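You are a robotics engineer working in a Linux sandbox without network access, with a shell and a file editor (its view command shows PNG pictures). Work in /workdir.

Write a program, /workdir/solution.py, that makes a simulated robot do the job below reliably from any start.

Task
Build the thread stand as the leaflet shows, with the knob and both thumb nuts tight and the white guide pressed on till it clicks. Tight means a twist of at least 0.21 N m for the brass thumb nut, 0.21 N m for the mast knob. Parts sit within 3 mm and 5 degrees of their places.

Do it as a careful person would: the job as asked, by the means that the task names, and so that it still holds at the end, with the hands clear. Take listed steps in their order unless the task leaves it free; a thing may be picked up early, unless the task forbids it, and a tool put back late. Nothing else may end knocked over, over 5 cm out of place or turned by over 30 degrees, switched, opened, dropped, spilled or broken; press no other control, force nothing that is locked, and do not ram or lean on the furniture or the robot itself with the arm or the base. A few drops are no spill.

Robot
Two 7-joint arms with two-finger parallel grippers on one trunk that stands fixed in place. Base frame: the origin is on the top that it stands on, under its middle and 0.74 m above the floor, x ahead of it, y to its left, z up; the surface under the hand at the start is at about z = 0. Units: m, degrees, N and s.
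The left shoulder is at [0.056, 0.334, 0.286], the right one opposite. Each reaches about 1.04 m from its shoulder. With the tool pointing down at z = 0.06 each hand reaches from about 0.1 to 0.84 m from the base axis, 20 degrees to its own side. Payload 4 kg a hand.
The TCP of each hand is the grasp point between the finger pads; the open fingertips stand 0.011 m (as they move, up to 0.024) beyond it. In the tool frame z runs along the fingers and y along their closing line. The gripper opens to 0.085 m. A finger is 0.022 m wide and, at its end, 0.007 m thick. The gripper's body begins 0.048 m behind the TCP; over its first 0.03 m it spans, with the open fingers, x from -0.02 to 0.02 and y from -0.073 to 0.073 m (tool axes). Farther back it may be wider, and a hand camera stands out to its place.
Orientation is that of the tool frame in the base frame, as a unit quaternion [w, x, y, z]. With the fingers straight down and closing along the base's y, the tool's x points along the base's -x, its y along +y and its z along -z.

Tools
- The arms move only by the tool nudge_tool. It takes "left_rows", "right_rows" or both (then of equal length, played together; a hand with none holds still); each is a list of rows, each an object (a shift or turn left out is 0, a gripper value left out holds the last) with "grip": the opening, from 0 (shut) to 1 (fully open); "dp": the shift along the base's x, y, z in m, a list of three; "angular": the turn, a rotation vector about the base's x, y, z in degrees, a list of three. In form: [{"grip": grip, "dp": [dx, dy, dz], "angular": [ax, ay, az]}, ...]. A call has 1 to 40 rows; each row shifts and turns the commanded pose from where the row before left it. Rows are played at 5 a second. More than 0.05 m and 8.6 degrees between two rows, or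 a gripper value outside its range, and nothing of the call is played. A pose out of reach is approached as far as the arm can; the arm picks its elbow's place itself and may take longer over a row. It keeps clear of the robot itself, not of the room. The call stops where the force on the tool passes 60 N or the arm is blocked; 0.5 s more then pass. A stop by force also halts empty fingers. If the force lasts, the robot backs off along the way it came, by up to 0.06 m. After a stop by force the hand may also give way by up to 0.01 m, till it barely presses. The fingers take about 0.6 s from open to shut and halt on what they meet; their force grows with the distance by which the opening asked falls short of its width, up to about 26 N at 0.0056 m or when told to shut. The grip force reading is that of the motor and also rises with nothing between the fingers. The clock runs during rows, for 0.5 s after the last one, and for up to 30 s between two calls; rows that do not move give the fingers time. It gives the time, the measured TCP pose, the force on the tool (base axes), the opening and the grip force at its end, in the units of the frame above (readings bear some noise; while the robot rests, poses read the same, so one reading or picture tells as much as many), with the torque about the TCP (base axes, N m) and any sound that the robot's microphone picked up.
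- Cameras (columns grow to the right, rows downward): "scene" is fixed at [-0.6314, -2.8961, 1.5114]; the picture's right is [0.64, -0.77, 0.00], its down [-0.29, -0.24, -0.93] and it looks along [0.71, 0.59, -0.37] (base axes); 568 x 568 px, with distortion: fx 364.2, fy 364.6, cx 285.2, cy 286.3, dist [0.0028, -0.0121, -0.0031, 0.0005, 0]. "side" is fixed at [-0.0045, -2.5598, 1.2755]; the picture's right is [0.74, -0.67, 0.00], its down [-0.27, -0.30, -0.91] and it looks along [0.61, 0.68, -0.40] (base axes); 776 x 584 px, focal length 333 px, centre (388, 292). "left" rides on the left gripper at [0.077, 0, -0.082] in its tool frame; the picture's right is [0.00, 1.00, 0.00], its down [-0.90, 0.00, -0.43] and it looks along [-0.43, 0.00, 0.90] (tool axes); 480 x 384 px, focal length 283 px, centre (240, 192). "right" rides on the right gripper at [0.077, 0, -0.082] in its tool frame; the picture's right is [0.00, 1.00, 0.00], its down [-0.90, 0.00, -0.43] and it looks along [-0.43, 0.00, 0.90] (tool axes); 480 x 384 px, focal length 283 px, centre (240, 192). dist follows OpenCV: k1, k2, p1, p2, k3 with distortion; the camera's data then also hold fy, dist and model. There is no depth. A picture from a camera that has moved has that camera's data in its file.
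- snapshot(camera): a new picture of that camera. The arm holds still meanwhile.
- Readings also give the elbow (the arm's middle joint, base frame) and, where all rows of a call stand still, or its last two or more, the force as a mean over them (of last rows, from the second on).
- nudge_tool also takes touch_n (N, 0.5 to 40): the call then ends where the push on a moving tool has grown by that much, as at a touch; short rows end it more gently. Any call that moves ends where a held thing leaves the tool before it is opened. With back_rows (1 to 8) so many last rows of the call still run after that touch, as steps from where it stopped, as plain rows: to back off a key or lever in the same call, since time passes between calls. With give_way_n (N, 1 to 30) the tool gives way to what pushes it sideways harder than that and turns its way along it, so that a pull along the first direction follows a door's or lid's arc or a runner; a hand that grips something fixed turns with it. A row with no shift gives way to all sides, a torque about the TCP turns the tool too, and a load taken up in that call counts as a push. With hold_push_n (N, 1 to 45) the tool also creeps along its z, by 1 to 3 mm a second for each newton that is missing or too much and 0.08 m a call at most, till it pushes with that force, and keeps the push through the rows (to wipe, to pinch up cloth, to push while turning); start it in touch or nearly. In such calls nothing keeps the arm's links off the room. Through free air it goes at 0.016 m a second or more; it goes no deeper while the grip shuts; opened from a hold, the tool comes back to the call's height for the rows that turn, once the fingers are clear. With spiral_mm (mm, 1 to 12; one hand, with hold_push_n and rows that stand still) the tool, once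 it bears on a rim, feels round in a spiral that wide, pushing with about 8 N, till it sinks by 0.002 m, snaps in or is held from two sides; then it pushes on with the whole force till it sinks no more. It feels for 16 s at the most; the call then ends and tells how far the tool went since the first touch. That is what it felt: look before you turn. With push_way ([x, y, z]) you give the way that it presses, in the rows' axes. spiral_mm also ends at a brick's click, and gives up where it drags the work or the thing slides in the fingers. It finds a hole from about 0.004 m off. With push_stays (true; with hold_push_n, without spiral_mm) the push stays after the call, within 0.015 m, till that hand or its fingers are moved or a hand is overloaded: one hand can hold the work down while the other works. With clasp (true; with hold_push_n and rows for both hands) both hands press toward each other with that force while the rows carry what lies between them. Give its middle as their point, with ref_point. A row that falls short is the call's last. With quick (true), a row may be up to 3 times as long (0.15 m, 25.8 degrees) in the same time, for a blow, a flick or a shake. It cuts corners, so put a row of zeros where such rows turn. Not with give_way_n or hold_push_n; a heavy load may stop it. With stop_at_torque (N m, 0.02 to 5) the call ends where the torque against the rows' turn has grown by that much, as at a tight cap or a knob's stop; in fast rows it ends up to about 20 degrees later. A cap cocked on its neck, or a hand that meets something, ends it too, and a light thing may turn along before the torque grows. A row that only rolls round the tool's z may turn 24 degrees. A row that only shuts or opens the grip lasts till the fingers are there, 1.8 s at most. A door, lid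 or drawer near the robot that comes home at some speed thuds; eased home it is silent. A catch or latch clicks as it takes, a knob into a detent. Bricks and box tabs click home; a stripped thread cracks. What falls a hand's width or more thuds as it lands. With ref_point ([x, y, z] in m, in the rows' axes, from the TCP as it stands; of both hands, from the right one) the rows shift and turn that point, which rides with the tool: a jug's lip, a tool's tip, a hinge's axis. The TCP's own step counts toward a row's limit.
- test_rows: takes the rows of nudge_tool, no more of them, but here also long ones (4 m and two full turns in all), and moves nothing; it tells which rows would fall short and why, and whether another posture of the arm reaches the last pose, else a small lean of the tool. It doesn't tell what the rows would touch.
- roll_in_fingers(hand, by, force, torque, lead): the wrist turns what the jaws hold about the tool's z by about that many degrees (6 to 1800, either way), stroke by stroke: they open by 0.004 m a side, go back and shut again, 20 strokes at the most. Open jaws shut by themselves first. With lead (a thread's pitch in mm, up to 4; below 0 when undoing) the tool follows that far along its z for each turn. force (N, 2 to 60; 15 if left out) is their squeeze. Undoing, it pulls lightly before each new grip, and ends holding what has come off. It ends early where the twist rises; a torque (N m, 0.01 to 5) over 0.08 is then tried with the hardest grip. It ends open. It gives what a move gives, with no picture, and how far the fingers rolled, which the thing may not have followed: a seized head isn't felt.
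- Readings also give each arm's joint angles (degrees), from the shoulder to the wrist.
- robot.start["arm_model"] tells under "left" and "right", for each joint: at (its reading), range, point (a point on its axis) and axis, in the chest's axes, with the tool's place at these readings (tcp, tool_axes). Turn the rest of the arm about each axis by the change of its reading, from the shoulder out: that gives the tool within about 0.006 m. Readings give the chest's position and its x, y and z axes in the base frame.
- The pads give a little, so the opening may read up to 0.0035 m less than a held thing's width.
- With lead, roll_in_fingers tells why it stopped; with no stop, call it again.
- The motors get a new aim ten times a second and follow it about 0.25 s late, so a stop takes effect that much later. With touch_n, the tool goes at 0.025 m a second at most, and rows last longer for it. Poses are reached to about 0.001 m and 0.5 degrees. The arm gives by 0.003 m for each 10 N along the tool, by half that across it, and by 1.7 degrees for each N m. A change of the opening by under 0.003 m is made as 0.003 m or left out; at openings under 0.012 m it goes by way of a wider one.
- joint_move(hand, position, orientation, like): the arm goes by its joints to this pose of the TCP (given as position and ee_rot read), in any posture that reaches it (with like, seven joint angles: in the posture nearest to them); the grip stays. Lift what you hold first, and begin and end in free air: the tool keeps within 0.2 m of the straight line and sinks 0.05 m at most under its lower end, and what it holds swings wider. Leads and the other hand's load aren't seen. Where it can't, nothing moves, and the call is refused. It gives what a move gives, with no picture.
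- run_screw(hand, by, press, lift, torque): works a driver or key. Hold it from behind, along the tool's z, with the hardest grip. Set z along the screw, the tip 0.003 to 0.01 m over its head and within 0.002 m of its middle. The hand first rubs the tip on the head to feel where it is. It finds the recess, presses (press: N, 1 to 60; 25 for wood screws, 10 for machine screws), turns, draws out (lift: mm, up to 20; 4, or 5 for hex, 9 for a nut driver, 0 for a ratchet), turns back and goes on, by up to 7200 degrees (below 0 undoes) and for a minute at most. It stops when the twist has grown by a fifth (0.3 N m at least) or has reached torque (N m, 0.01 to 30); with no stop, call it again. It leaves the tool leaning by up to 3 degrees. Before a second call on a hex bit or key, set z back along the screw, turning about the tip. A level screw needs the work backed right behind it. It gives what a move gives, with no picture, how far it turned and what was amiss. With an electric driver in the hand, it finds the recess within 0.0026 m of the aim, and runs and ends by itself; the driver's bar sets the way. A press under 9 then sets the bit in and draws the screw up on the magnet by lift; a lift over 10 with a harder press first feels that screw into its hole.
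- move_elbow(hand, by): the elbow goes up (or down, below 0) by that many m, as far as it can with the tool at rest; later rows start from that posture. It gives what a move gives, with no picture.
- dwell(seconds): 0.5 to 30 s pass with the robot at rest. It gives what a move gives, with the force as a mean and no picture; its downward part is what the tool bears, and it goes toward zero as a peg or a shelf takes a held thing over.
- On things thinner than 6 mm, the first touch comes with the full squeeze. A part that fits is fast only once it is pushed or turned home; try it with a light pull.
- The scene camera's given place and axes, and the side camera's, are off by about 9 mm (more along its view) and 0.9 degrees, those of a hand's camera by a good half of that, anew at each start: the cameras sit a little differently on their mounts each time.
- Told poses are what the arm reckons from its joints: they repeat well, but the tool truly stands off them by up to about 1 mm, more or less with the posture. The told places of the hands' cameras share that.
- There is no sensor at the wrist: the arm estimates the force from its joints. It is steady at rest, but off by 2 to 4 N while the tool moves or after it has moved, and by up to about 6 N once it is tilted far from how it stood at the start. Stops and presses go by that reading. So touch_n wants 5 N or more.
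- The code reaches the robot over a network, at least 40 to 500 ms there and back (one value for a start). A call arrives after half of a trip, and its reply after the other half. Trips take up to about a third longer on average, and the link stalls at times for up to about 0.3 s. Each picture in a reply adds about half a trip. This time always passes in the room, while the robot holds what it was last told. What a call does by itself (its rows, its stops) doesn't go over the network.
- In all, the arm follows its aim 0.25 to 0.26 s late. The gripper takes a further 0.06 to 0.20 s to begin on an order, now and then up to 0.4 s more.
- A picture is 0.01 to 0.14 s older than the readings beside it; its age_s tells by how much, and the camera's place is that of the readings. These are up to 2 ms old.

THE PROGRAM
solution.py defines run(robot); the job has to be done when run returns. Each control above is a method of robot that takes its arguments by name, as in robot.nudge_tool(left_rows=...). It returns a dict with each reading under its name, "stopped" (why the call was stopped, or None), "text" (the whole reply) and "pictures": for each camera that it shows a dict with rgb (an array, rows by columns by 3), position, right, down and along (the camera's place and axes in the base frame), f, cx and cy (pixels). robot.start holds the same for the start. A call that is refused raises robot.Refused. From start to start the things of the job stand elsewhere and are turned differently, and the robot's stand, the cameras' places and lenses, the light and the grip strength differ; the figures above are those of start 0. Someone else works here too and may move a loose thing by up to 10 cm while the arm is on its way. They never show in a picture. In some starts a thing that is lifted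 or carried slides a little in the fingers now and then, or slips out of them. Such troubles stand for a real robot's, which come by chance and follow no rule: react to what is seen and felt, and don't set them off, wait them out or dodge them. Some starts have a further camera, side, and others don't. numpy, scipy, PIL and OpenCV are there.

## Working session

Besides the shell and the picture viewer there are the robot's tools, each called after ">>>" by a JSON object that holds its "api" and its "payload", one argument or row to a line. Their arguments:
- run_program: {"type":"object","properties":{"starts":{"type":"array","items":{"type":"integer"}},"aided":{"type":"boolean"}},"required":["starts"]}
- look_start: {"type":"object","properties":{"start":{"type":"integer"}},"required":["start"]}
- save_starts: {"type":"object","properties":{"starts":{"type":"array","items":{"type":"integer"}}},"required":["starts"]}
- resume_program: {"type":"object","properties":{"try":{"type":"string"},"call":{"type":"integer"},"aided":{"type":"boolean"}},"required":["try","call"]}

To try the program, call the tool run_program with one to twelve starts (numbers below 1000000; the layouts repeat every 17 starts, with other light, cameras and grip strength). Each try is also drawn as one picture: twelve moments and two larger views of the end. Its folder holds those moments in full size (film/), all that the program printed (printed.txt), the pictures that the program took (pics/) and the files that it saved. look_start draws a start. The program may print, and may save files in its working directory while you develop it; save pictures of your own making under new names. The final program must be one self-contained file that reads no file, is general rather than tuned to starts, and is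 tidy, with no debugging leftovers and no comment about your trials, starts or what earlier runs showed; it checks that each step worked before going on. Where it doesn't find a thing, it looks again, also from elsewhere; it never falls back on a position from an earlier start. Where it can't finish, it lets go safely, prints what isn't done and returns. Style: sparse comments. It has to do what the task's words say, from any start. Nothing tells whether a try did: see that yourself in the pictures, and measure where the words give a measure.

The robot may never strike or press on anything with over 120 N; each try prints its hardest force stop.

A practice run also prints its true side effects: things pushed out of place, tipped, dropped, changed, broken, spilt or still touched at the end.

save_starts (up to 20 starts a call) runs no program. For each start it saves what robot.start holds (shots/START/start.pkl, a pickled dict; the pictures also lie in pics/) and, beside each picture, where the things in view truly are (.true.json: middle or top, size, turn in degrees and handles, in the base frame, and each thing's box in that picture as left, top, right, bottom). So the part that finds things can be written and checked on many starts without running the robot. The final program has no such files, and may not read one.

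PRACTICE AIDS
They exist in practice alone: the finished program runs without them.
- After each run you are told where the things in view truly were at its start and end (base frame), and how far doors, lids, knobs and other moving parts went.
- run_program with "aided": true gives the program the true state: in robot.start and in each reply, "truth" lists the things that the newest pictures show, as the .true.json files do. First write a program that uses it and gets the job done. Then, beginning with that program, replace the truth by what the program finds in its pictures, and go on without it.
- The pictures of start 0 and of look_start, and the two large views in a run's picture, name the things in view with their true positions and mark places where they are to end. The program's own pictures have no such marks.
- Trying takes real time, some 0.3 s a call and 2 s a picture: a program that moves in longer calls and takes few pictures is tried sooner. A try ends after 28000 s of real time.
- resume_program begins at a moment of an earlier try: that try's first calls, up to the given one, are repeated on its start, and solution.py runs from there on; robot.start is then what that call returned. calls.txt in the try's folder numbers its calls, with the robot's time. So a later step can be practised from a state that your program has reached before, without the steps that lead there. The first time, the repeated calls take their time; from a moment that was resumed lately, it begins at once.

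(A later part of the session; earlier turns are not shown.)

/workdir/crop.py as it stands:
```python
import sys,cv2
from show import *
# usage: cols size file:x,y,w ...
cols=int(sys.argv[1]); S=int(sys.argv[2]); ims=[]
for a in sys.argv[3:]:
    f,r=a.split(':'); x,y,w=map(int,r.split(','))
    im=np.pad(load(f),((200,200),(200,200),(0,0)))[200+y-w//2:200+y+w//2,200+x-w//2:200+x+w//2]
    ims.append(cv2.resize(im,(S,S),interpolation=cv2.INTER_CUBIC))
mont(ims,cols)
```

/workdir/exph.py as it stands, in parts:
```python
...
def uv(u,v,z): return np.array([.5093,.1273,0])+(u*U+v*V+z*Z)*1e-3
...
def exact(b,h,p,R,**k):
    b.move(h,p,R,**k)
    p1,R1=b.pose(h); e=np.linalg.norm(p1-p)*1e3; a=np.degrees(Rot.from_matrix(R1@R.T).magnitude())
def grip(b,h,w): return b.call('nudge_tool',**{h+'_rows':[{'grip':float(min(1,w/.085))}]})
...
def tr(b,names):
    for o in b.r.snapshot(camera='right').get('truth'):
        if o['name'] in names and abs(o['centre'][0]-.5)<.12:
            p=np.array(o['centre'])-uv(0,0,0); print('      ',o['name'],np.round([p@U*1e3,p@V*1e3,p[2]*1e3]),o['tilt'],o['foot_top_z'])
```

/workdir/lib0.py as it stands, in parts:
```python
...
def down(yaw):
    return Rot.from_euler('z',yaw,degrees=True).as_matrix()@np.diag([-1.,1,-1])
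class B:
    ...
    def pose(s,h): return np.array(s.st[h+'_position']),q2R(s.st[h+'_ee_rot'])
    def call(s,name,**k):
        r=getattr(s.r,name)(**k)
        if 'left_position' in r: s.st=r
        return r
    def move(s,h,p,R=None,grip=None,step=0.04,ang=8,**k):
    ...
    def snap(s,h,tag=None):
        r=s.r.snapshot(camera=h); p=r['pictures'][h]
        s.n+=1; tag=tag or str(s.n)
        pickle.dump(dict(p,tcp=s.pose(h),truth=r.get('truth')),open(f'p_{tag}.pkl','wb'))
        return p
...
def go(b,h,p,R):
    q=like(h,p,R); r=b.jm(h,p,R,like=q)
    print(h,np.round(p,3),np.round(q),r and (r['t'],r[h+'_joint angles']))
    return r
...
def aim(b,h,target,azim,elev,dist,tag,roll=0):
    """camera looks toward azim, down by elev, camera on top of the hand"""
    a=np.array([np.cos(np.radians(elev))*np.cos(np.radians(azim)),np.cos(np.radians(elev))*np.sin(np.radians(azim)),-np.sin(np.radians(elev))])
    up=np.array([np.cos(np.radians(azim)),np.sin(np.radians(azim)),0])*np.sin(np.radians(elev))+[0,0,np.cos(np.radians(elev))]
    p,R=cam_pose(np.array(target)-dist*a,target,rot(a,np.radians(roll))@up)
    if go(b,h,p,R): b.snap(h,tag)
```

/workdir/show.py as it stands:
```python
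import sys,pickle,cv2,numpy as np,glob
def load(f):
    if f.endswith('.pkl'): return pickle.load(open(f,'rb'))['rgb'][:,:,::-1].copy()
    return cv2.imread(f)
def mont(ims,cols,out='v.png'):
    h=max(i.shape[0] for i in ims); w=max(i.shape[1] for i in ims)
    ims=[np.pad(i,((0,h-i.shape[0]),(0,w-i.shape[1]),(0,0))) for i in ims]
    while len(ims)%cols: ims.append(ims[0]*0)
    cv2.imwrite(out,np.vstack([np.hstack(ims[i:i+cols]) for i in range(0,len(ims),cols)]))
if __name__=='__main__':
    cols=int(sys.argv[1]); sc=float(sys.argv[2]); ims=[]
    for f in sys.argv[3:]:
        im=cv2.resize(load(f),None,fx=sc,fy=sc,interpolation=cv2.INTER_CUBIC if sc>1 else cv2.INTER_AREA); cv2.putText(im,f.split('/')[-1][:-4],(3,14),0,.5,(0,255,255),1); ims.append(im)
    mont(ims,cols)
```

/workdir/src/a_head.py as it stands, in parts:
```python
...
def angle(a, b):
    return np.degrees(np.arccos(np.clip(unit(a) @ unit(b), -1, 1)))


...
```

>>> {"api": "resume_program", "payload": {
  "try": "006_start0",
  "call": 133,
  "aided": true
}}

```text
start 0: the program ran to its end; ended at 549 s after 41 calls; force stops 0; side effects: none; picture: runs/007_start0/film.png
truly, at the start (base frame, m): cone holder middle [0.194, -0.181, 0.027], turned -156.0 degrees; cork pad middle [0.433, -0.107, 0.014], turned 45.0 degrees; tension disc middle [0.422, -0.005, 0.021], turned 45.0 degrees; tension disc middle [0.378, -0.049, 0.021], turned 45.0 degrees; purple yarn cone middle [0.228, -0.095, 0.065], turned -38.0 degrees; tension spring middle [0.337, -0.09, 0.028], turned 45.0 degrees; cork pad middle [0.809, 0.401, 0.013], turned 61.0 degrees; tension disc middle [0.641, 0.214, 0.021], turned 45.0 degrees; cone holder middle [0.725, 0.427, 0.036], turned -26.0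 degrees; tension disc middle [0.685, 0.258, 0.021], turned 45.0 degrees; tension spring middle [0.726, 0.299, 0.028], turned 45.0 degrees; green mast middle [0.343, -0.194, 0.075], turned 45.0 degrees; orange yarn cone middle [0.706, 0.033, 0.056], turned -78.0 degrees; silver mast middle [0.831, 0.293, 0.079], turned 45.0 degrees; guide arm middle [0.595, 0.041, 0.022], turned 45.0 degrees; china guide middle [0.358, 0.01, 0.018], turned 122.0 degrees
truly, at the end (base frame, m): cone holder middle [0.194, -0.181, 0.027], turned -156.0 degrees; cork pad middle [0.433, -0.107, 0.014], turned 45.0 degrees; tension disc middle [0.499, 0.044, 0.035], turned 45.0 degrees; tension disc middle [0.5, 0.044, 0.04], turned 45.0 degrees; purple yarn cone middle [0.229, -0.095, 0.065], turned -38.0 degrees; cork pad middle [0.809, 0.401, 0.013], turned 61.0 degrees; tension disc middle [0.642, 0.214, 0.021], turned 45.0 degrees; cone holder middle [0.726, 0.427, 0.036], turned -26.0 degrees; tension disc middle [0.685, 0.258, 0.021], turned 45.0 degrees; tension spring middle [0.726, 0.299, 0.028], turned 45.0 degrees; green mast middle [0.343, -0.194, 0.075], turned 45.0 degrees; orange yarn cone middle [0.706, 0.033, 0.056], turned -78.0 degrees; silver mast middle [0.831, 0.294, 0.079], turned 45.0 degrees; guide arm middle [0.596, 0.041, 0.022], turned 45.0 degrees; china guide middle [0.546, 0.091, 0.045], turned -100.0 degrees; mast knob middle [0.586, 0.304, 0.021], turned -117.0 degrees
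.3, 1.3, -1.2] T=[-0.33, 0.19, -0.09] w=0.0279 None None
grip-      t=521.7 yaw=171.9 z=89.4 F=[0.2, 0.8, -1.4] T=[-0.22, 0.01, -0.11] w=0.0275 None None
grip-      t=522.8 yaw=173.7 z=89.5 F=[0.8, -0.2, -1.0] T=[-0.14, 0.12, -0.1] w=0.0275 None None
grip-      t=523.7 yaw=175.9 z=89.4 F=[-0.6, 2.2, -0.5] T=[-0.18, 0.12, -0.13] w=0.0275 None None
grip-      t=524.7 yaw=177.8 z=89.4 F=[0.7, 1.1, -0.4] T=[-0.06, -0.01, -0.2] w=0.0273 None None
grip-      t=525.7 yaw=179.7 z=89.3 F=[1.8, 1.9, 0.0] T=[-0.14, -0.01, -0.38] w=0.0273 None None
grip-      t=526.9 yaw=-170.4 z=89.4 F=[-0.2, 1.3, -1.4] T=[-0.27, 0.09, -0.36] w=0.0275 None None
grip-      t=528.1 yaw=-160.4 z=89.4 F=[0.8, 1.0, 0.0] T=[0.08, 0.09, -0.32] w=0.0279 None None
grip-      t=529.3 yaw=-150.3 z=89.5 F=[0.2, 1.0, 0.2] T=[-0.33, 0.17, -0.28] w=0.0273 None None
grip-      t=530.9 yaw=-90.1 z=89.7 F=[-0.6, 0.2, -0.4] T=[-0.32, 0.08, -0.02] w=0.0273 None None
stop.25    t=531.9 yaw=-93.5 z=89.6 F=[-0.9, -0.1, 0.1] T=[0.01, -0.01, 0.05] w=0.0275 stopped in row 2 (right hand): the torque grew by the amount asked; the commanded pose is now the measured one None
stop.25    t=532.7 yaw=-93.7 z=89.6 F=[-0.5, 0.4, 0.0] T=[-0.18, -0.09, -0.05] w=0.0275 stopped in row 2 (right hand): the torque grew by the amount asked; the commanded pose is now the measured one None
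stop.25    t=533.6 yaw=-96.5 z=89.5 F=[-1.0, 0.3, 1.0] T=[-0.17, 0.02, -0.23] w=0.0275 stopped in row 2 (right hand): the torque grew by the amount asked; the commanded pose is now the measured one None
stop.25    t=534.8 yaw=-112.7 z=89.4 F=[-1.2, 1.8, 0.6] T=[-0.15, -0.01, -0.24] w=0.0275 stopped in row 3 (right hand): the torque grew by the amount asked; the commanded pose is now the measured one None
stop.35    t=538.5 yaw=-136.1 z=89.1 F=[1.2, 0.4, 0.7] T=[0.02, 0.32, -0.01] w=0.0279 None None
stop.35    t=541.4 yaw=-148.9 z=89.0 F=[1.2, 1.0, 0.2] T=[-0.14, 0.25, -0.03] w=0.0273 stopped in row 8 (right hand): the torque grew by the amount asked; the commanded pose is now the measured one None
open           t=542.6 uvz=[-66.1 -51.9  89. ] F=[1.2, 0.6, 0.0] T=[-0.09, 0.2, 0.14] w=0.0425 ff=0.0 {}
back       t=544.4 yaw=-52.2 z=88.5 F=[-0.4, 1.7, 0.5] T=[-0.2, -0.03, 0.05] w=0.0425 None None
free.1     t=545.8 yaw=-100.7 z=88.6 F=[-0.4, 0.2, -0.2] T=[-0.02, -0.07, 0.0] w=0.0425 None None
free.1     t=547.1 yaw=-148.8 z=89.0 F=[-0.4, 1.2, -0.3] T=[-0.5, -0.12, -0.17] w=0.0425 None None
       tension spring [-67. -52.  51.] 0 [0.042, 0.06]
```

```bash
cd /workdir && cut -c1-150 runs/007_start0/printed.txt | head -22
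```

```text
open-      t=505.2 yaw=-149.9 z=90.1 F=[-0.3, -0.9, -0.7] T=[-0.02, -0.15, -0.07] w=0.0425 None None
open-      t=506.2 yaw=-139.9 z=89.9 F=[-0.2, 1.0, -0.6] T=[-0.12, 0.04, 0.01] w=0.0425 None None
open+      t=507.2 yaw=-145.0 z=89.5 F=[0.1, 0.7, 0.7] T=[-0.2, 0.24, 0.06] w=0.0425 None None
open+      t=508.2 yaw=-149.9 z=89.3 F=[-0.2, 0.6, 0.9] T=[-0.26, 0.1, 0.03] w=0.0425 None None
open+      t=509.2 yaw=-154.8 z=90.6 F=[-0.1, 1.7, 1.2] T=[-0.45, 0.23, 0.02] w=0.0425 None None
open+      t=510.2 yaw=-160.1 z=89.4 F=[0.3, 0.6, 1.1] T=[-0.25, -0.04, -0.15] w=0.0425 None None
shut           t=511.9 uvz=[-66.3 -51.6  89.4] F=[0.5, 0.9, 2.4] T=[-0.45, -0.01, -0.1] w=0.0279 ff=25.3 {}
grip+      t=513.0 yaw=-161.6 z=89.4 F=[1.0, 1.0, 0.9] T=[-0.36, 0.16, 0.03] w=0.0279 None None
grip+      t=514.0 yaw=-163.9 z=89.4 F=[0.4, 1.2, 0.5] T=[-0.36, 0.13, 0.14] w=0.0279 None None
grip+      t=515.0 yaw=-165.7 z=89.3 F=[0.3, 1.7, 0.6] T=[-0.4, 0.09, 0.05] w=0.0279 None None
grip+      t=516.0 yaw=-167.8 z=89.3 F=[-0.3, 0.2, 0.8] T=[-0.17, -0.02, 0.06] w=0.0279 None None
grip+      t=517.0 yaw=-169.9 z=89.3 F=[-0.4, 1.5, 1.3] T=[-0.25, -0.1, -0.04] w=0.0279 None None
grip+      t=518.0 yaw=-171.9 z=89.3 F=[0.0, -0.1, 1.1] T=[0.02, 0.1, 0.03] w=0.0275 None None
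grip+      t=519.6 yaw=168.3 z=89.4 F=[-1.1, 1.0, -1.0] T=[-0.36, 0.16, 0.23] w=0.0279 None None
grip-      t=520.7 yaw=169.8 z=89.4 F=[-0.3, 1.3, -1.2] T=[-0.33, 0.19, -0.09] w=0.0279 None None
grip-      t=521.7 yaw=171.9 z=89.4 F=[0.2, 0.8, -1.4] T=[-0.22, 0.01, -0.11] w=0.0275 None None
grip-      t=522.8 yaw=173.7 z=89.5 F=[0.8, -0.2, -1.0] T=[-0.14, 0.12, -0.1] w=0.0275 None None
grip-      t=523.7 yaw=175.9 z=89.4 F=[-0.6, 2.2, -0.5] T=[-0.18, 0.12, -0.13] w=0.0275 None None
grip-      t=524.7 yaw=177.8 z=89.4 F=[0.7, 1.1, -0.4] T=[-0.06, -0.01, -0.2] w=0.0273 None None
grip-      t=525.7 yaw=179.7 z=89.3 F=[1.8, 1.9, 0.0] T=[-0.14, -0.01, -0.38] w=0.0273 None None
grip-      t=526.9 yaw=-170.4 z=89.4 F=[-0.2, 1.3, -1.4] T=[-0.27, 0.09, -0.36] w=0.0275 None None
grip-      t=528.1 yaw=-160.4 z=89.4 F=[0.8, 1.0, 0.0] T=[0.08, 0.09, -0.32] w=0.0279 None None
```

```bash
cd /workdir && tail -2 runs/007_start0/calls.txt && cat > exp4.py <<'E'
def run(robot):
    b=B(robot); h='right'
    exact(b,h,uv(-66,-52,89),b.pose(h)[1])
    def tw(deg,n,**k):
        return b.call('nudge_tool',right_rows=[{'angular':[0,0,-deg/n]}]*n,**k)
    def room(): return b.st["right joints allow a turn about the tool's z of"]
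    def curve(deg,steps,tag):
        T=[];Zs=[]
        for k in range(steps):
            r=tw(deg,1); T.append(r['right_wrist_torque'][2]); Zs.append(r['right_position'][2]*1e3)
            if r['stopped'] or r.get('heard'): print('  at',k,r['stopped'],r.get('heard'))
        print(tag,'t',r['t'],'T',np.round(np.reshape(T,(-1,4)).mean(1),2).tolist(),'z',np.round(np.reshape(Zs,(-1,4)).mean(1),1).tolist(),'sd',np.diff(T).std().round(2),r['right_force'],r['right_joint angles'][6])
    print(room(),b.st['right_joint angles'])
    tw(192,8); print(room(),b.st['right_joint angles'])
    grip(b,h,0); curve(-10,28,'undo')
    curve(10,28,'redo')
    for k in range(2):
        grip(b,h,.042); tw(-288,12); grip(b,h,0); curve(10,28,'more')
    b.snap(h,'r_t3')
    curve(-10,28,'undo')
    grip(b,h,.042); curve(10,12,'free'); curve(-10,12,'free')
    b.move(h,uv(-66,-52,150))
    tr(b,['brass thumb nut','tension spring','thread stand base'])
E
cat lib0.py exph.py exp4.py > solution.py
```

```text
173 547.2 s snapshot
174 549.0 s nudge_tool
```

>>> {"api": "resume_program", "payload": {
  "try": "007_start0",
  "call": 174,
  "aided": true
}}

```text
start 0: the program ran to its end; ended at 709 s after 177 calls; force stops 0; side effects: none; picture: runs/008_start0/film.png
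truly, at the start (base frame, m): cone holder middle [0.194, -0.181, 0.027], turned -156.0 degrees; cork pad middle [0.433, -0.107, 0.014], turned 45.0 degrees; tension disc middle [0.422, -0.005, 0.021], turned 45.0 degrees; tension disc middle [0.378, -0.049, 0.021], turned 45.0 degrees; purple yarn cone middle [0.228, -0.095, 0.065], turned -38.0 degrees; tension spring middle [0.337, -0.09, 0.028], turned 45.0 degrees; cork pad middle [0.809, 0.401, 0.013], turned 61.0 degrees; tension disc middle [0.641, 0.214, 0.021], turned 45.0 degrees; cone holder middle [0.725, 0.427, 0.036], turned -26.0 degrees; tension disc middle [0.685, 0.258, 0.021], turned 45.0 degrees; tension spring middle [0.726, 0.299, 0.028], turned 45.0 degrees; green mast middle [0.343, -0.194, 0.075], turned 45.0 degrees; orange yarn cone middle [0.706, 0.033, 0.056], turned -78.0 degrees; silver mast middle [0.831, 0.293, 0.079], turned 45.0 degrees; guide arm middle [0.595, 0.041, 0.022], turned 45.0 degrees; china guide middle [0.358, 0.01, 0.018], turned 122.0 degrees
truly, at the end (base frame, m): cone holder middle [0.194, -0.181, 0.027], turned -156.0 degrees; cork pad middle [0.433, -0.107, 0.014], turned 45.0 degrees; tension disc middle [0.499, 0.044, 0.035], turned 45.0 degrees; tension disc middle [0.5, 0.043, 0.04], turned 45.0 degrees; purple yarn cone middle [0.229, -0.095, 0.065], turned -38.0 degrees; cork pad middle [0.809, 0.401, 0.012], turned 61.0 degrees; tension disc middle [0.642, 0.214, 0.021], turned 45.0 degrees; cone holder middle [0.726, 0.427, 0.036], turned -26.0 degrees; tension disc middle [0.685, 0.258, 0.021], turned 45.0 degrees; tension spring middle [0.726, 0.299, 0.028], turned 45.0 degrees; green mast middle [0.343, -0.194, 0.075], turned 45.0 degrees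; orange yarn cone middle [0.706, 0.033, 0.056], turned -78.0 degrees; silver mast middle [0.831, 0.293, 0.079], turned 45.0 degrees; guide arm middle [0.596, 0.041, 0.022], turned 45.0 degrees; china guide middle [0.546, 0.09, 0.045], turned -100.0 degrees; mast knob middle [0.586, 0.304, 0.021], turned -117.0 degrees
[200.0, -220.0] [16.7, 59.1, -51.6, 72.9, 45.6, 69.3, -38.4]
[10.0, -360.0] [73.2, 68.3, 78.2, 77.0, -65.9, 83.6, -160.2]
undo t 578.2 T [-0.13, -0.16, -0.18, -0.2, -0.23, -0.26, -0.1] z [88.2, 88.2, 89.4, 89.7, 89.5, 89.1, 88.9] sd 0.19 [-1.1, 1.1, -0.1] 94.1
redo t 601.7 T [0.18, 0.14, 0.08, 0.06, 0.04, 0.13, 0.08] z [88.9, 89.0, 89.0, 89.2, 89.6, 89.6, 89.6] sd 0.19 [0.4, -1.1, -0.9] -160.4
more t 633.3 T [0.11, 0.14, 0.06, 0.09, 0.08, 0.01, 0.11] z [89.0, 89.6, 89.7, 89.8, 89.6, 89.5, 89.4] sd 0.17 [-0.5, 0.4, 0.4] -175.3
more t 664.7 T [0.09, 0.03, 0.1, 0.02, 0.02, 0.11, 0.02] z [88.8, 89.2, 89.9, 90.0, 89.8, 89.4, 89.1] sd 0.19 [-3.6, 1.4, -0.6] -175.4
undo t 687.4 T [-0.28, -0.05, -0.2, -0.28, -0.16, -0.12, -0.04] z [89.0, 88.9, 88.9, 89.2, 89.3, 89.4, 89.6] sd 0.14 [-1.2, 4.3, 0.1] 65.4
free t 698.0 T [-0.02, -0.08, -0.06] z [89.3, 89.4, 89.4] sd 0.18 [-0.5, 1.1, -0.2] -39.3
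free t 707.6 T [-0.07, -0.16, -0.14] z [89.1, 89.2, 89.4] sd 0.09 [-1.0, 0.5, -0.5] 65.3
```

```bash
cd /workdir && python crop.py 3 440 runs/005_start0/p_r_nut_grip.pkl:260,240,110 runs/005_start0/p_r_nut_hover.pkl:260,240,110 runs/007_start0/p_r_t0.pkl:260,240,110 runs/007_start0/p_r_t1.pkl:260,240,110 runs/007_start0/p_r_t2.pkl:260,240,110 runs/008_start0/p_r_t3.pkl:260,240,110
```

```text
(no output)
```

View /workdir/v.png

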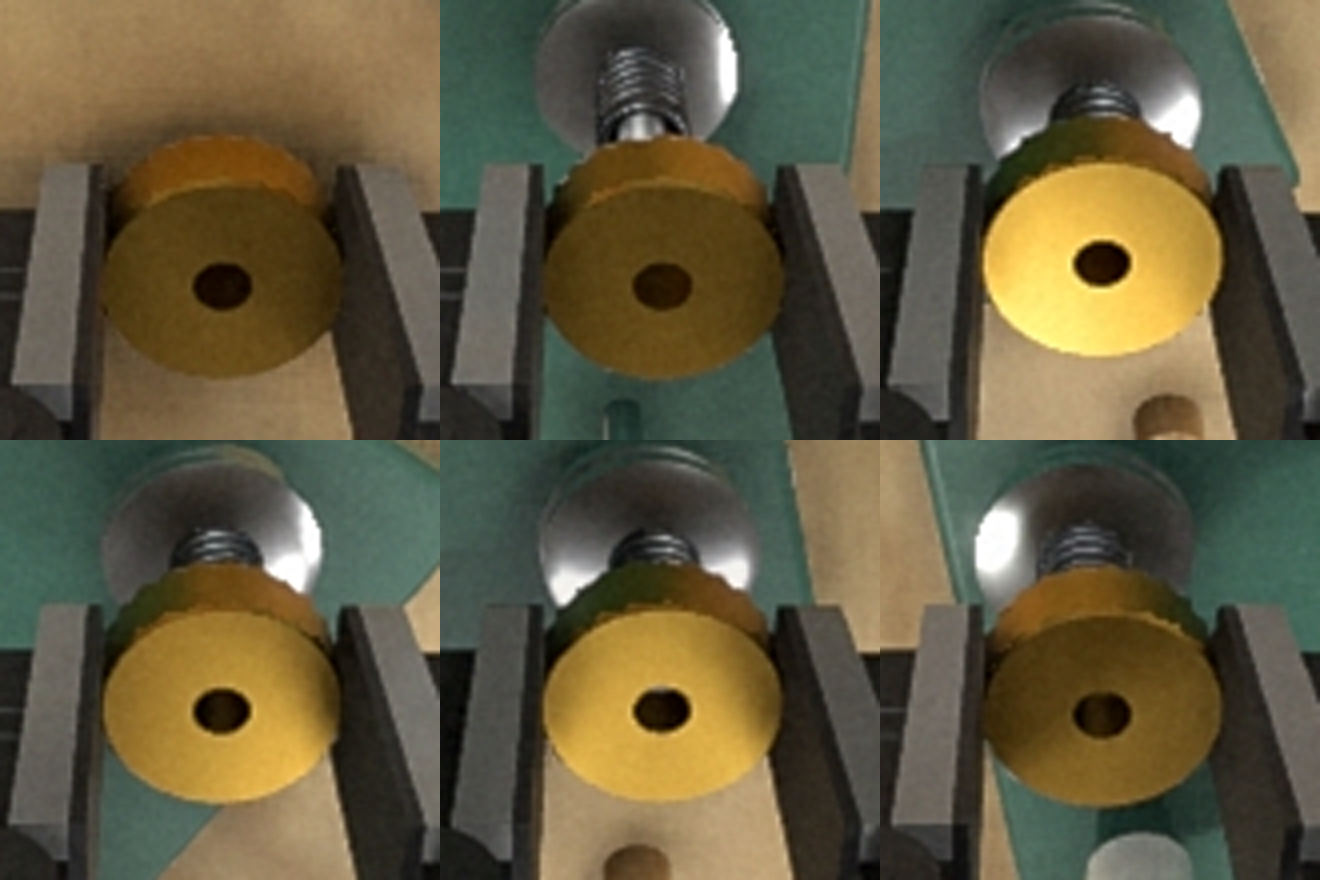

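```bash
cd /workdir && tail -1 runs/008_start0/calls.txt && cat > exp5.py <<'E'
def run(robot):
    b=B(robot); h='right'
    go(b,h,uv(-66,-52,150),down(270))
    exact(b,h,uv(-66,-52,86),down(270))
    def tw(deg,n,**k):
        return b.call('nudge_tool',right_rows=[{'angular':[0,0,-deg/n]}]*n,**k)
    def yaw():
        R=b.pose(h)[1]; return np.degrees(np.arctan2(-R[1,0],-R[0,0]))
    tot=[0,0]
    def probe(deg,n,thr):
        if tot[1]>200:
            grip(b,h,.042); tw(-tot[1],int(tot[1]/20)+1); grip(b,h,0); tot[1]=0
        y=yaw(); r=tw(deg,n,stop_at_torque=thr); d=(y-yaw()+180)%360-180; tot[0]+=d; tot[1]+=d
        print(f'thr {thr} rate {deg/n:.1f} moved {d:.1f} total {tot[0]:.0f}',r['stopped'] and r['stopped'][11:17],r['right_wrist_torque'][2],r['right_force'],round(r['right_position'][2]*1e3,1),r.get('heard') or '')
        return r['stopped']
    grip(b,h,0); b.snap(h,'r_u0')
    for thr in (.06,.1,.15,.2,.25,.3,.35,.4,.5,.6):
        for k in range(3):
            if probe(90,30,thr): break
        else: break
    for k in range(4):
        b.snap(h,f'r_v{k}'); tw(4,2)
    for thr in (.2,.3,.4,.5):
        probe(-30,10,thr)
    for k in range(4):
        b.snap(h,f'r_w{k}'); tw(-4,2)
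    grip(b,h,.042)
    b.move(h,uv(-66,-52,150))
    tr(b,['brass thumb nut','tension spring','thread stand base'])
E
cat lib0.py exph.py exp5.py > solution.py
```

```text
351 708.6 s snapshot
```

>>> {"api": "resume_program", "payload": {
  "try": "008_start0",
  "call": 351,
  "aided": true
}}

```text
start 0: the program ran to its end; ended at 793 s after 42 calls; force stops 0; side effects: none; picture: runs/009_start0/film.png
truly, at the start (base frame, m): cone holder middle [0.194, -0.181, 0.027], turned -156.0 degrees; cork pad middle [0.433, -0.107, 0.014], turned 45.0 degrees; tension disc middle [0.422, -0.005, 0.021], turned 45.0 degrees; tension disc middle [0.378, -0.049, 0.021], turned 45.0 degrees; purple yarn cone middle [0.228, -0.095, 0.065], turned -38.0 degrees; tension spring middle [0.337, -0.09, 0.028], turned 45.0 degrees; cork pad middle [0.809, 0.401, 0.013], turned 61.0 degrees; tension disc middle [0.641, 0.214, 0.021], turned 45.0 degrees; cone holder middle [0.725, 0.427, 0.036], turned -26.0 degrees; tension disc middle [0.685, 0.258, 0.021], turned 45.0 degrees; tension spring middle [0.726, 0.299, 0.028], turned 45.0 degrees; green mast middle [0.343, -0.194, 0.075], turned 45.0 degrees; orange yarn cone middle [0.706, 0.033, 0.056], turned -78.0 degrees; silver mast middle [0.831, 0.293, 0.079], turned 45.0 degrees; guide arm middle [0.595, 0.041, 0.022], turned 45.0 degrees; china guide middle [0.358, 0.01, 0.018], turned 122.0 degrees
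truly, at the end (base frame, m): cone holder middle [0.194, -0.181, 0.027], turned -156.0 degrees; cork pad middle [0.433, -0.108, 0.014], turned 45.0 degrees; tension disc middle [0.499, 0.044, 0.035], turned 45.0 degrees; tension disc middle [0.5, 0.043, 0.04], turned 45.0 degrees; purple yarn cone middle [0.229, -0.095, 0.065], turned -38.0 degrees; cork pad middle [0.81, 0.401, 0.012], turned 61.0 degrees; tension disc middle [0.642, 0.214, 0.021], turned 45.0 degrees; cone holder middle [0.726, 0.427, 0.036], turned -26.0 degrees; tension disc middle [0.685, 0.258, 0.021], turned 45.0 degrees; tension spring middle [0.726, 0.299, 0.028], turned 45.0 degrees; green mast middle [0.343, -0.194, 0.075], turned 45.0 degrees; orange yarn cone middle [0.706, 0.033, 0.056], turned -78.0 degrees; silver mast middle [0.831, 0.293, 0.079], turned 45.0 degrees; guide arm middle [0.596, 0.041, 0.022], turned 45.0 degrees; china guide middle [0.546, 0.09, 0.045], turned -100.0 degrees; mast knob middle [0.586, 0.304, 0.021], turned -117.0 degrees
right [0.499 0.044 0.15 ] [40. 44.  0. 71. -0. 65. 50.] (711.8, [39.7, 43.9, -1.3, 70.4, 1.0, 65.8, 48.9])
thr 0.06 rate 3.0 moved 10.5 total 10 row 4  -0.09 [0.4, -0.9, 1.0] 86.1 
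thr 0.1 rate 3.0 moved 16.0 total 26 row 7  -0.08 [-1.0, 1.5, 0.1] 86.0 
thr 0.15 rate 3.0 moved 8.3 total 35 row 4  -0.02 [-0.4, 0.1, 0.2] 86.0 
thr 0.2 rate 3.0 moved 89.8 total 125 None -0.05 [0.0, 4.5, 0.1] 85.7 
thr 0.2 rate 3.0 moved 10.8 total 135 row 5  -0.19 [-0.7, 1.9, 0.0] 85.8 
thr 0.25 rate 3.0 moved 2.4 total 138 row 3  -0.17 [-0.1, 0.9, 1.1] 85.8 
thr 0.3 rate 3.0 moved 3.9 total 142 row 3  -0.24 [0.1, 1.2, 1.0] 85.8 
thr 0.35 rate 3.0 moved 2.9 total 145 row 3  -0.13 [-1.8, 0.2, 0.7] 85.8 
thr 0.4 rate 3.0 moved 28.6 total 173 row 11 0.09 [0.2, 0.6, 0.2] 85.7 
thr 0.5 rate 3.0 moved 89.8 total 263 None 0.12 [-0.6, 1.4, 0.5] 84.7 
thr 0.5 rate 3.0 moved 89.6 total 353 None 0.33 [-1.3, 3.4, 0.7] 84.6 
thr 0.5 rate 3.0 moved 90.2 total 443 None -0.1 [0.2, 2.7, -2.0] 84.7 
thr 0.2 rate -3.0 moved -20.0 total 423 row 9  0.35 [-2.2, 0.8, 0.7] 85.2 
thr 0.3 rate -3.0 moved -2.0 total 421 row 3  0.1 [-1.4, 0.7, -0.3] 85.1 
thr 0.4 rate -3.0 moved -29.5 total 391 None 0.11 [0.6, 0.3, -0.1] 85.1 
thr 0.5 rate -3.0 moved -29.8 total 362 None 0.11 [-2.0, 0.4, 2.8] 85.1
```

```bash
cd /workdir
python - <<'E'
import pickle,cv2,numpy as np
from show import mont
ims=[]
for t in ['v0','v1','v2','v3','w0','w1','w2','w3']:
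    im=pickle.load(open(f'runs/009_start0/p_r_{t}.pkl','rb'))['rgb'][:,:,::-1]
    ims.append(cv2.resize(im[205:245,222:298],None,fx=8,fy=8,interpolation=cv2.INTER_LANCZOS4))
mont([ims[i] for i in (0,4,1,5,2,6,3,7)],2)
E
```

```text
(no output)
```

View /workdir/v.png

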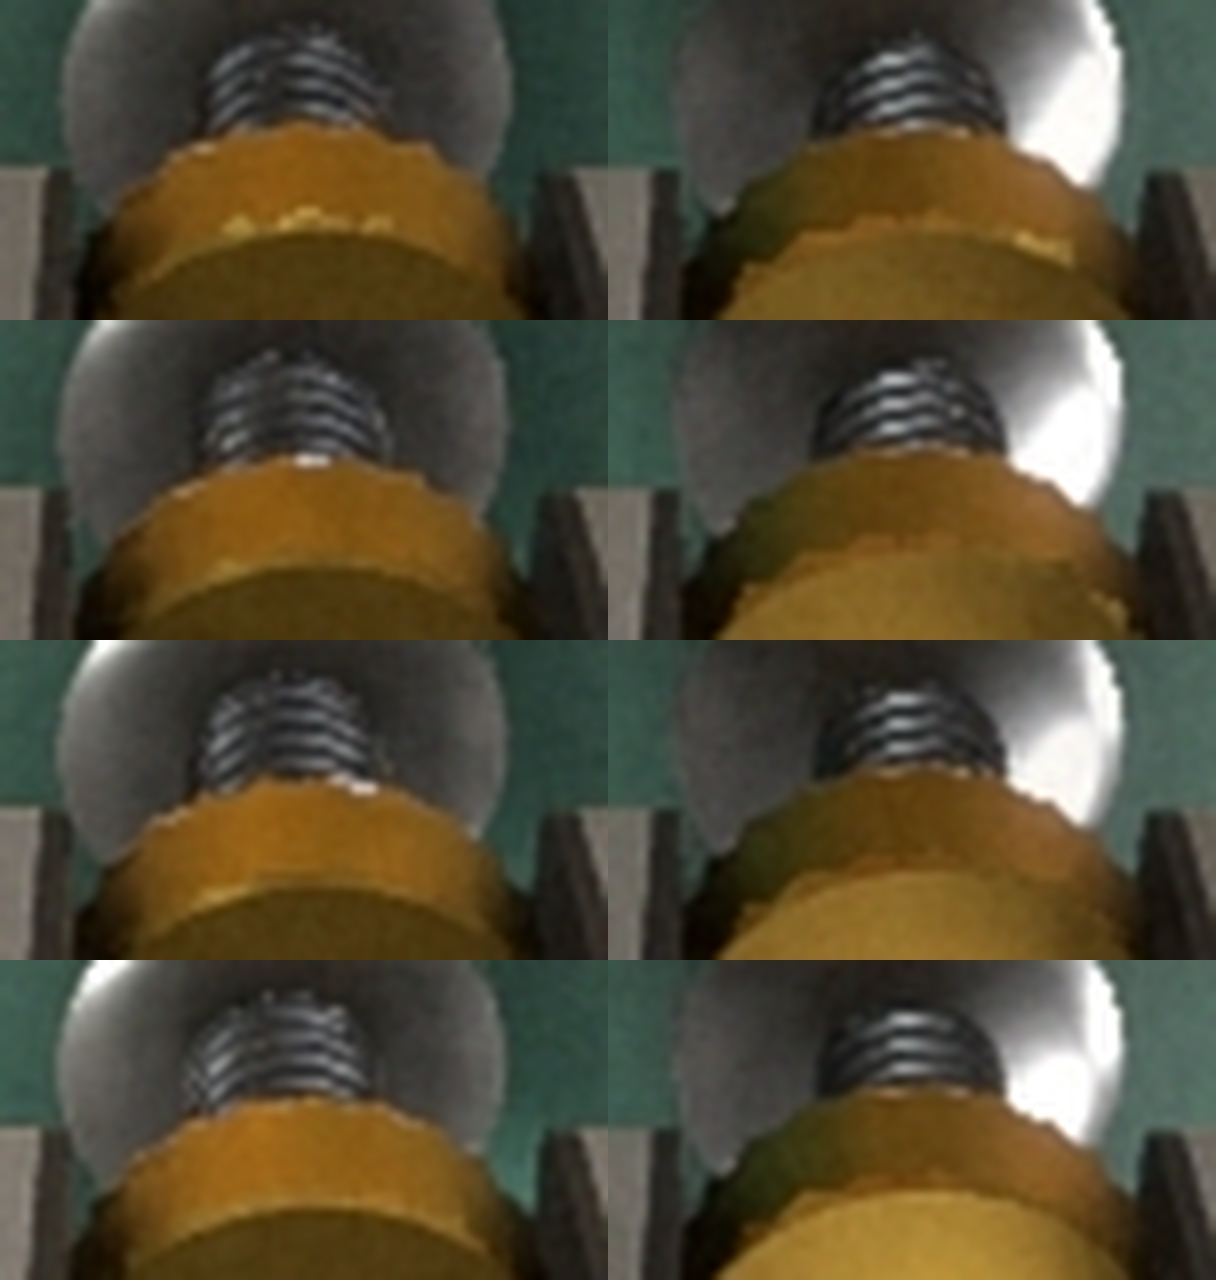

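```bash
cd /workdir && python - <<'E'
import pickle,cv2,numpy as np
from scipy.ndimage import gaussian_filter1d
for t in ['v0','v1','v2','v3','w0','w1','w2','w3']:
    im=pickle.load(open(f'runs/009_start0/p_r_{t}.pkl','rb'))['rgb'].astype(float)
    s=(im[...,0]+im[...,1]-2*im[...,2])/(im.sum(2)+20)
    xs=np.arange(240,280); col=np.clip((s[212:236,240:280]-.2)/.35,0,1); y=236-col.sum(0)
    p=np.polyfit(xs,y,2); x0=-p[1]/2/p[0]; r=y-np.polyval(np.polyfit(xs,y,4),xs)
    ph=np.arcsin((xs-259.5)/28)
    out=[(n,abs((r*np.exp(1j*n*ph)).sum()).round(1),round(np.degrees(np.angle((r*np.exp(1j*n*ph)).sum()))/n,1)) for n in (18,20,24,28,30)]
    print(t,round(x0,1),[(a,float(b),float(c)) for a,b,c in out])
E
```

```text
v0 260.1 [(18, 3.5, 7.4), (20, 3.1, 6.6), (24, 0.4, 6.1), (28, 2.4, -1.8), (30, 1.2, -1.9)]
v1 259.9 [(18, 5.6, 1.8), (20, 8.8, 1.6), (24, 4.0, 0.6), (28, 2.2, -4.8), (30, 0.9, 4.2)]
v2 259.5 [(18, 3.2, -1.9), (20, 7.5, -2.7), (24, 3.9, -2.4), (28, 3.2, 3.7), (30, 0.7, -1.5)]
v3 259.8 [(18, 0.6, 1.1), (20, 6.2, -6.2), (24, 6.9, -5.2), (28, 1.4, 2.2), (30, 0.2, 0.3)]
w0 258.8 [(18, 2.8, -8.2), (20, 5.6, -4.1), (24, 2.2, -3.7), (28, 1.3, 0.4), (30, 1.8, 1.5)]
w1 258.7 [(18, 1.5, -9.9), (20, 4.9, -4.2), (24, 3.4, -4.5), (28, 2.0, -0.4), (30, 2.2, 0.7)]
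w2 258.9 [(18, 3.2, -7.2), (20, 6.2, -5.0), (24, 2.8, -4.0), (28, 1.3, 2.0), (30, 2.0, 2.3)]
w3 259.4 [(18, 3.4, 9.3), (20, 3.3, -4.9), (24, 4.1, -4.7), (28, 2.4, 1.4), (30, 3.3, 0.8)]
```

```bash
cd /workdir
ls runs/009_start0/film runs/005_start0/film; python - <<'E'
import cv2,pickle
from show import *
a=cv2.imread('runs/009_start0/film.png'); print(a.shape)
ims=[cv2.resize(a[-int(a.shape[0]*.45):],None,fx=1000/a.shape[1],fy=1000/a.shape[1],interpolation=cv2.INTER_AREA)]
ims.append(np.hstack([load('runs/005_start0/p_l_hand1.pkl'),load('runs/005_start0/p_l_hand2.pkl')]))
mont(ims,1)
E
```

```text
runs/005_start0/film:
00_0s.png
01_13s.png
02_25s.png
03_37s.png
04_53s.png
05_65s.png
06_71s.png
07_83s.png
08_95s.png
09_107s.png
10_120s.png
11_133s.png

runs/009_start0/film:
00_547s.png
01_577s.png
02_577s.png
03_608s.png
04_640s.png
05_674s.png
06_674s.png
07_712s.png
08_752s.png
09_792s.png
10_792s.png
11_793s.png
(1000, 1280, 3)
```

View /workdir/v.png

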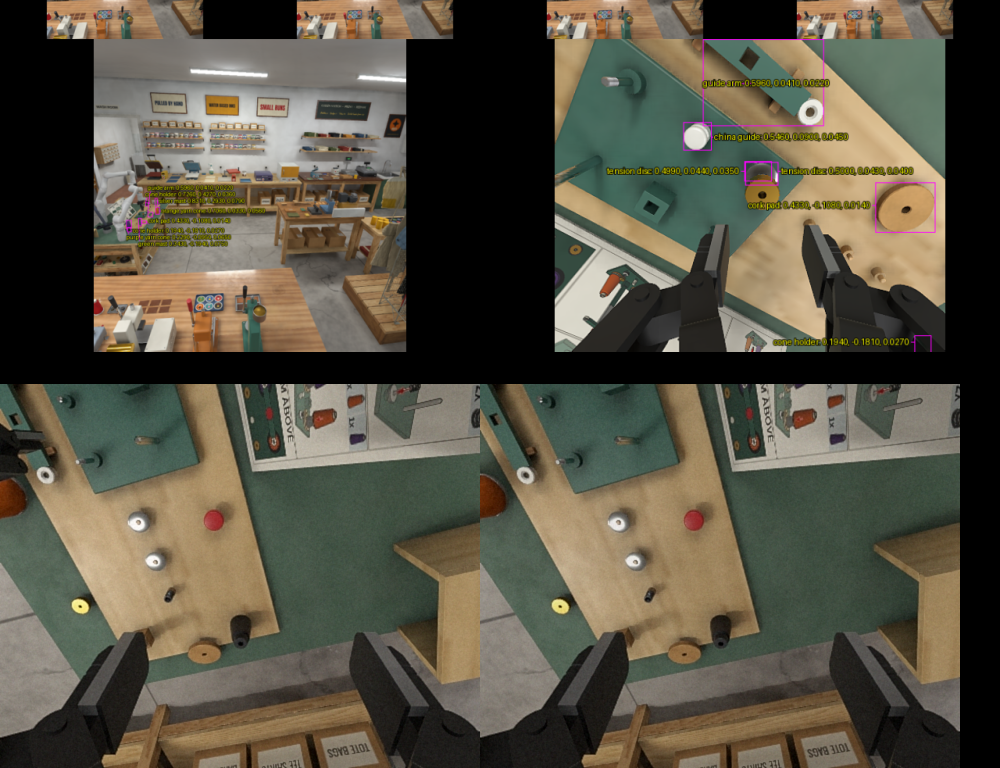

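```bash
cd /workdir && cat > exp6.py <<'E'
def run(robot):
    b=B(robot)
    print(b.st['left_joint angles'],b.st['right_joint angles'])
    go(b,'left',[0.45,0.45,0.40],down(20))
    go(b,'right',[0.55,-0.05,0.33],down(0))
    aim(b,'left',[0.53,-0.05,0.46],-85,15,.36,'l_hand1')
    go(b,'right',[0.55,-0.05,0.33],down(90)); b.snap('left','l_hand2')
    go(b,'left',[0.45,0.45,0.40],down(20))
    aim(b,'right',[0,0,0.3],140,25,.5,'r_trunk1')
    aim(b,'right',[0.28,0.25,0.12],120,50,.45,'r_leaf1')
    aim(b,'right',[0.28,0.25,0.12],90,50,.5,'r_leaf2')
    go(b,'right',[0.45,-0.3,0.35],down(0))
    aim(b,'left',[0.28,0.25,0.12],190,65,.42,'l_leaf3')
    aim(b,'left',[0.5,0.75,0.1],70,55,.45,'l_stool1')
    aim(b,'left',[0.5,0.75,0.1],110,55,.45,'l_stool2')
    p,R=b.pose('right')
    for tgt in ([.117,-.227,.04],[.054,-.119,.04],[.1,0,.04]):
        d=np.array(tgt)-p
        r=robot.test_rows(right_rows=[{'dp':[d[0],d[1],0]},{'dp':[0,0,d[2]]}]); print({k:v for k,v in r.items() if not k.startswith(('left','right_','chest','truth'))})
E
cat lib0.py exph.py exp6.py > solution.py
```

```text
(no output)
```

>>> {"api": "run_program", "payload": {
  "starts": [0,5],
  "aided": true
}}

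```text
start 0: the program ran to its end; ended at 66 s after 21 calls; force stops 0; side effects: none; picture: runs/010_start0/film.png
truly, at the start (base frame, m): cone holder middle [0.194, -0.181, 0.027], turned -156.0 degrees; cork pad middle [0.433, -0.107, 0.014], turned 45.0 degrees; tension disc middle [0.422, -0.005, 0.021], turned 45.0 degrees; tension disc middle [0.378, -0.049, 0.021], turned 45.0 degrees; purple yarn cone middle [0.228, -0.095, 0.065], turned -38.0 degrees; tension spring middle [0.337, -0.09, 0.028], turned 45.0 degrees; cork pad middle [0.809, 0.401, 0.013], turned 61.0 degrees; tension disc middle [0.641, 0.214, 0.021], turned 45.0 degrees; cone holder middle [0.725, 0.427, 0.036], turned -26.0 degrees; tension disc middle [0.685, 0.258, 0.021], turned 45.0 degrees; tension spring middle [0.726, 0.299, 0.028], turned 45.0 degrees; green mast middle [0.343, -0.194, 0.075], turned 45.0 degrees; orange yarn cone middle [0.706, 0.033, 0.056], turned -78.0 degrees; silver mast middle [0.831, 0.293, 0.079], turned 45.0 degrees; guide arm middle [0.595, 0.041, 0.022], turned 45.0 degrees; china guide middle [0.358, 0.01, 0.018], turned 122.0 degrees
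truly, at the end (base frame, m): cone holder middle [0.194, -0.181, 0.027], turned -156.0 degrees; cork pad middle [0.433, -0.107, 0.014], turned 45.0 degrees; tension disc middle [0.422, -0.005, 0.021], turned 45.0 degrees; tension disc middle [0.378, -0.049, 0.021], turned 45.0 degrees; purple yarn cone middle [0.228, -0.095, 0.065], turned -38.0 degrees; tension spring middle [0.337, -0.09, 0.028], turned 45.0 degrees; green mast middle [0.343, -0.194, 0.075], turned 45.0 degrees; orange yarn cone middle [0.706, 0.033, 0.056], turned -78.0 degrees; silver mast middle [0.831, 0.293, 0.079], turned 45.0 degrees; guide arm middle [0.595, 0.041, 0.022], turned 45.0 degrees; china guide middle [0.358, 0.01, 0.018], turned 122.0 degrees; brass thumb nut middle [0.324, -0.137, 0.016], turned -147.0 degrees; brass thumb nut middle [0.825, 0.18, 0.007], turned 22.0 degrees
(21.8, [-24.2, 13.6, -9.6, 74.1, 2.4, 92.9, 175.0])
right [ 0.284 -0.238  0.435] [-13.  34.   0.  97. -38. 133. 152.] (34.9, [-41.0, 42.6, -46.0, 95.4, -35.8, 117.5, 126.9])
right [0.403 0.037 0.361] [ 14.  32.   0.  87. -61.  91. 123.] (38.2, [12.5, 32.5, -2.5, 86.7, -60.2, 90.2, 122.4])
right [ 0.28  -0.029  0.399] [  5.  -5.   0. 130. -72.  72. 121.] (41.0, [6.0, -5.4, 1.0, 129.8, -71.9, 72.4, 120.5])
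right [ 0.45 -0.3   0.35] [  4.  11.   0.  86.  -0.  83. 176.] (45.6, [2.2, 10.9, -2.3, 86.3, 0.3, 82.8, 175.3])
REFUSED it found no way there; nothing moved
left [0.441 0.278 0.389] [  1.  46.   0.  43. -13. 140. 163.] None
left [0.423 0.539 0.361] [   9.    4.    0.  124.   71.   65. -121.] (61.3, [9.5, 3.4, 0.5, 124.3, 71.5, 64.3, -120.5])
left [0.577 0.539 0.361] [   4.   46.    0.   56.   55.  104. -113.] (65.3, [5.5, 45.9, 3.5, 56.0, 53.1, 103.0, -111.7])
{'stopped': None, 'text': "right hand would fall short: row 2 (row 2: the arm would meet the robot's body; short by 0.239 m and 0.0 degrees; no clear posture reaches the last pose from here; it does with the tool turned by [-30.0, 0.0, 0.0] degrees about the base axes)", 'right hand would fall short': "row 2 (row 2: the arm would meet the robot's body; short by 0.239 m and 0.0 degrees; no clear posture reaches the last pose from here; it does with the tool turned by [-30.0, 0.0, 0.0] degrees about the base axes)", 'pictures': {}}
{'stopped': None, 'text': 'right hand would fall short: row 2 (row 2: joint 4, 7 at its end (1 is at the shoulder); short by 0.034 m and 0.0 degrees; no clear posture reaches the last pose from here; it does with the tool turned by [-15.0, 0.0, 0.0] degrees about the base axes)', 'right hand would fall short': 'row 2 (row 2: joint 4, 7 at its end (1 is at the shoulder); short by 0.034 m and 0.0 degrees; no clear posture reaches the last pose from here; it does with the tool turned by [-15.0, 0.0, 0.0] degrees about the base axes)', 'pictures': {}}
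{'stopped': None, 'text': "right hand would fall short: row 2 (row 2: the arm would meet the robot's body; short by 0.018 m and 0.0 degrees; no clear posture reaches the last pose from here; it does with the tool turned by [-15.0, 0.0, 0.0] degrees about the base axes)", 'right hand would fall short': "row 2 (row 2: the arm would meet the robot's body; short by 0.018 m and 0.0 degrees; no clear posture reaches the last pose from here; it does with the tool turned by [-15.0, 0.0, 0.0] degrees about the base axes)", 'pictures': {}}

start 5: the program ran to its end; ended at 84 s after 21 calls; force stops 0; side effects: none; picture: runs/010_start5/film.png
truly, at the start (base frame, m): cone holder middle [0.117, -0.227, 0.027], turned -125.0 degrees; tension disc middle [0.351, -0.005, 0.021], turned 45.0 degrees; tension disc middle [0.308, -0.049, 0.021], turned 45.0 degrees; purple yarn cone middle [0.102, -0.099, 0.065], turned 87.0 degrees; cork pad middle [0.833, 0.332, 0.01], turned 164.0 degrees; tension disc middle [0.571, 0.214, 0.021], turned 45.0 degrees; cone holder middle [0.79, 0.163, 0.027], turned 10.0 degrees; tension disc middle [0.614, 0.258, 0.021], turned 45.0 degrees; tension spring middle [0.655, 0.299, 0.028], turned 45.0 degrees; green mast middle [0.272, -0.194, 0.075], turned 45.0 degrees; orange yarn cone middle [0.693, 0.106, 0.056], turned -59.0 degrees; silver mast middle [0.76, 0.293, 0.079], turned 45.0 degrees; guide arm middle [0.525, 0.041, 0.022], turned 45.0 degrees; china guide middle [0.305, 0.137, 0.018], turned 158.0 degrees; mast knob middle [0.496, 0.274, 0.021], turned -134.0 degrees; brass thumb nut middle [0.624, 0.4, 0.016], turned -96.0 degrees
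truly, at the end (base frame, m): cone holder middle [0.117, -0.227, 0.027], turned -125.0 degrees; tension disc middle [0.351, -0.005, 0.021], turned 45.0 degrees; tension disc middle [0.308, -0.049, 0.021], turned 45.0 degrees; purple yarn cone middle [0.102, -0.099, 0.065], turned 87.0 degrees; cone holder middle [0.79, 0.163, 0.027], turned 10.0 degrees; green mast middle [0.272, -0.194, 0.075], turned 45.0 degrees; orange yarn cone middle [0.693, 0.106, 0.056], turned -59.0 degrees; silver mast middle [0.76, 0.293, 0.079], turned 45.0 degrees; guide arm middle [0.525, 0.041, 0.022], turned 45.0 degrees
36.0, [-25.1, 13.5, -10.7, 74.1, 2.5, 92.8, 175.1])
right [ 0.284 -0.238  0.435] [-13.  34.   0.  97. -38. 133. 152.] (49.4, [-41.5, 43.0, -47.1, 95.3, -35.6, 117.2, 126.2])
right [0.403 0.037 0.361] [ 14.  32.   0.  87. -61.  91. 123.] (53.3, [12.5, 32.5, -2.6, 86.7, -60.2, 89.9, 122.3])
right [ 0.28  -0.029  0.399] [  5.  -5.   0. 130. -72.  72. 121.] (56.7, [5.9, -5.3, 1.0, 130.0, -72.1, 72.6, 120.9])
right [ 0.45 -0.3   0.35] [  4.  11.   0.  86.  -0.  83. 176.] (61.8, [2.6, 10.9, -2.0, 86.3, 0.4, 82.7, 175.4])
REFUSED it found no way there; nothing moved
left [0.441 0.278 0.389] [  1.  46.   0.  43. -13. 140. 163.] None
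left [0.423 0.539 0.361] [   9.    4.    0.  124.   71.   65. -121.] (77.9, [9.2, 3.7, 0.0, 124.1, 71.5, 64.7, -120.9])
left [0.577 0.539 0.361] [   4.   46.    0.   56.   55.  104. -113.] (82.4, [5.4, 45.8, 3.2, 56.1, 53.2, 103.1, -112.2])
{'stopped': None, 'text': "right hand would fall short: row 2 (row 2: the arm would meet the robot's body; short by 0.241 m and 0.0 degrees; no clear posture reaches the last pose from here; it does with the tool turned by [-30.0, 0.0, 0.0] degrees about the base axes)", 'right hand would fall short': "row 2 (row 2: the arm would meet the robot's body; short by 0.241 m and 0.0 degrees; no clear posture reaches the last pose from here; it does with the tool turned by [-30.0, 0.0, 0.0] degrees about the base axes)", 'pictures': {}}
{'stopped': None, 'text': 'right hand would fall short: row 2 (row 2: joint 4, 7 at its end (1 is at the shoulder); short by 0.034 m and 0.0 degrees; no clear posture reaches the last pose from here; it does with the tool turned by [-15.0, 0.0, 0.0] degrees about the base axes)', 'right hand would fall short': 'row 2 (row 2: joint 4, 7 at its end (1 is at the shoulder); short by 0.034 m and 0.0 degrees; no clear posture reaches the last pose from here; it does with the tool turned by [-15.0, 0.0, 0.0] degrees about the base axes)', 'pictures': {}}
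{'stopped': None, 'text': "right hand would fall short: row 2 (row 2: the arm would meet the robot's body; short by 0.015 m and 0.0 degrees; no clear posture reaches the last pose from here; it does with the tool turned by [-15.0, 0.0, 0.0] degrees about the base axes)", 'right hand would fall short': "row 2 (row 2: the arm would meet the robot's body; short by 0.015 m and 0.0 degrees; no clear posture reaches the last pose from here; it does with the tool turned by [-15.0, 0.0, 0.0] degrees about the base axes)", 'pictures': {}}
```

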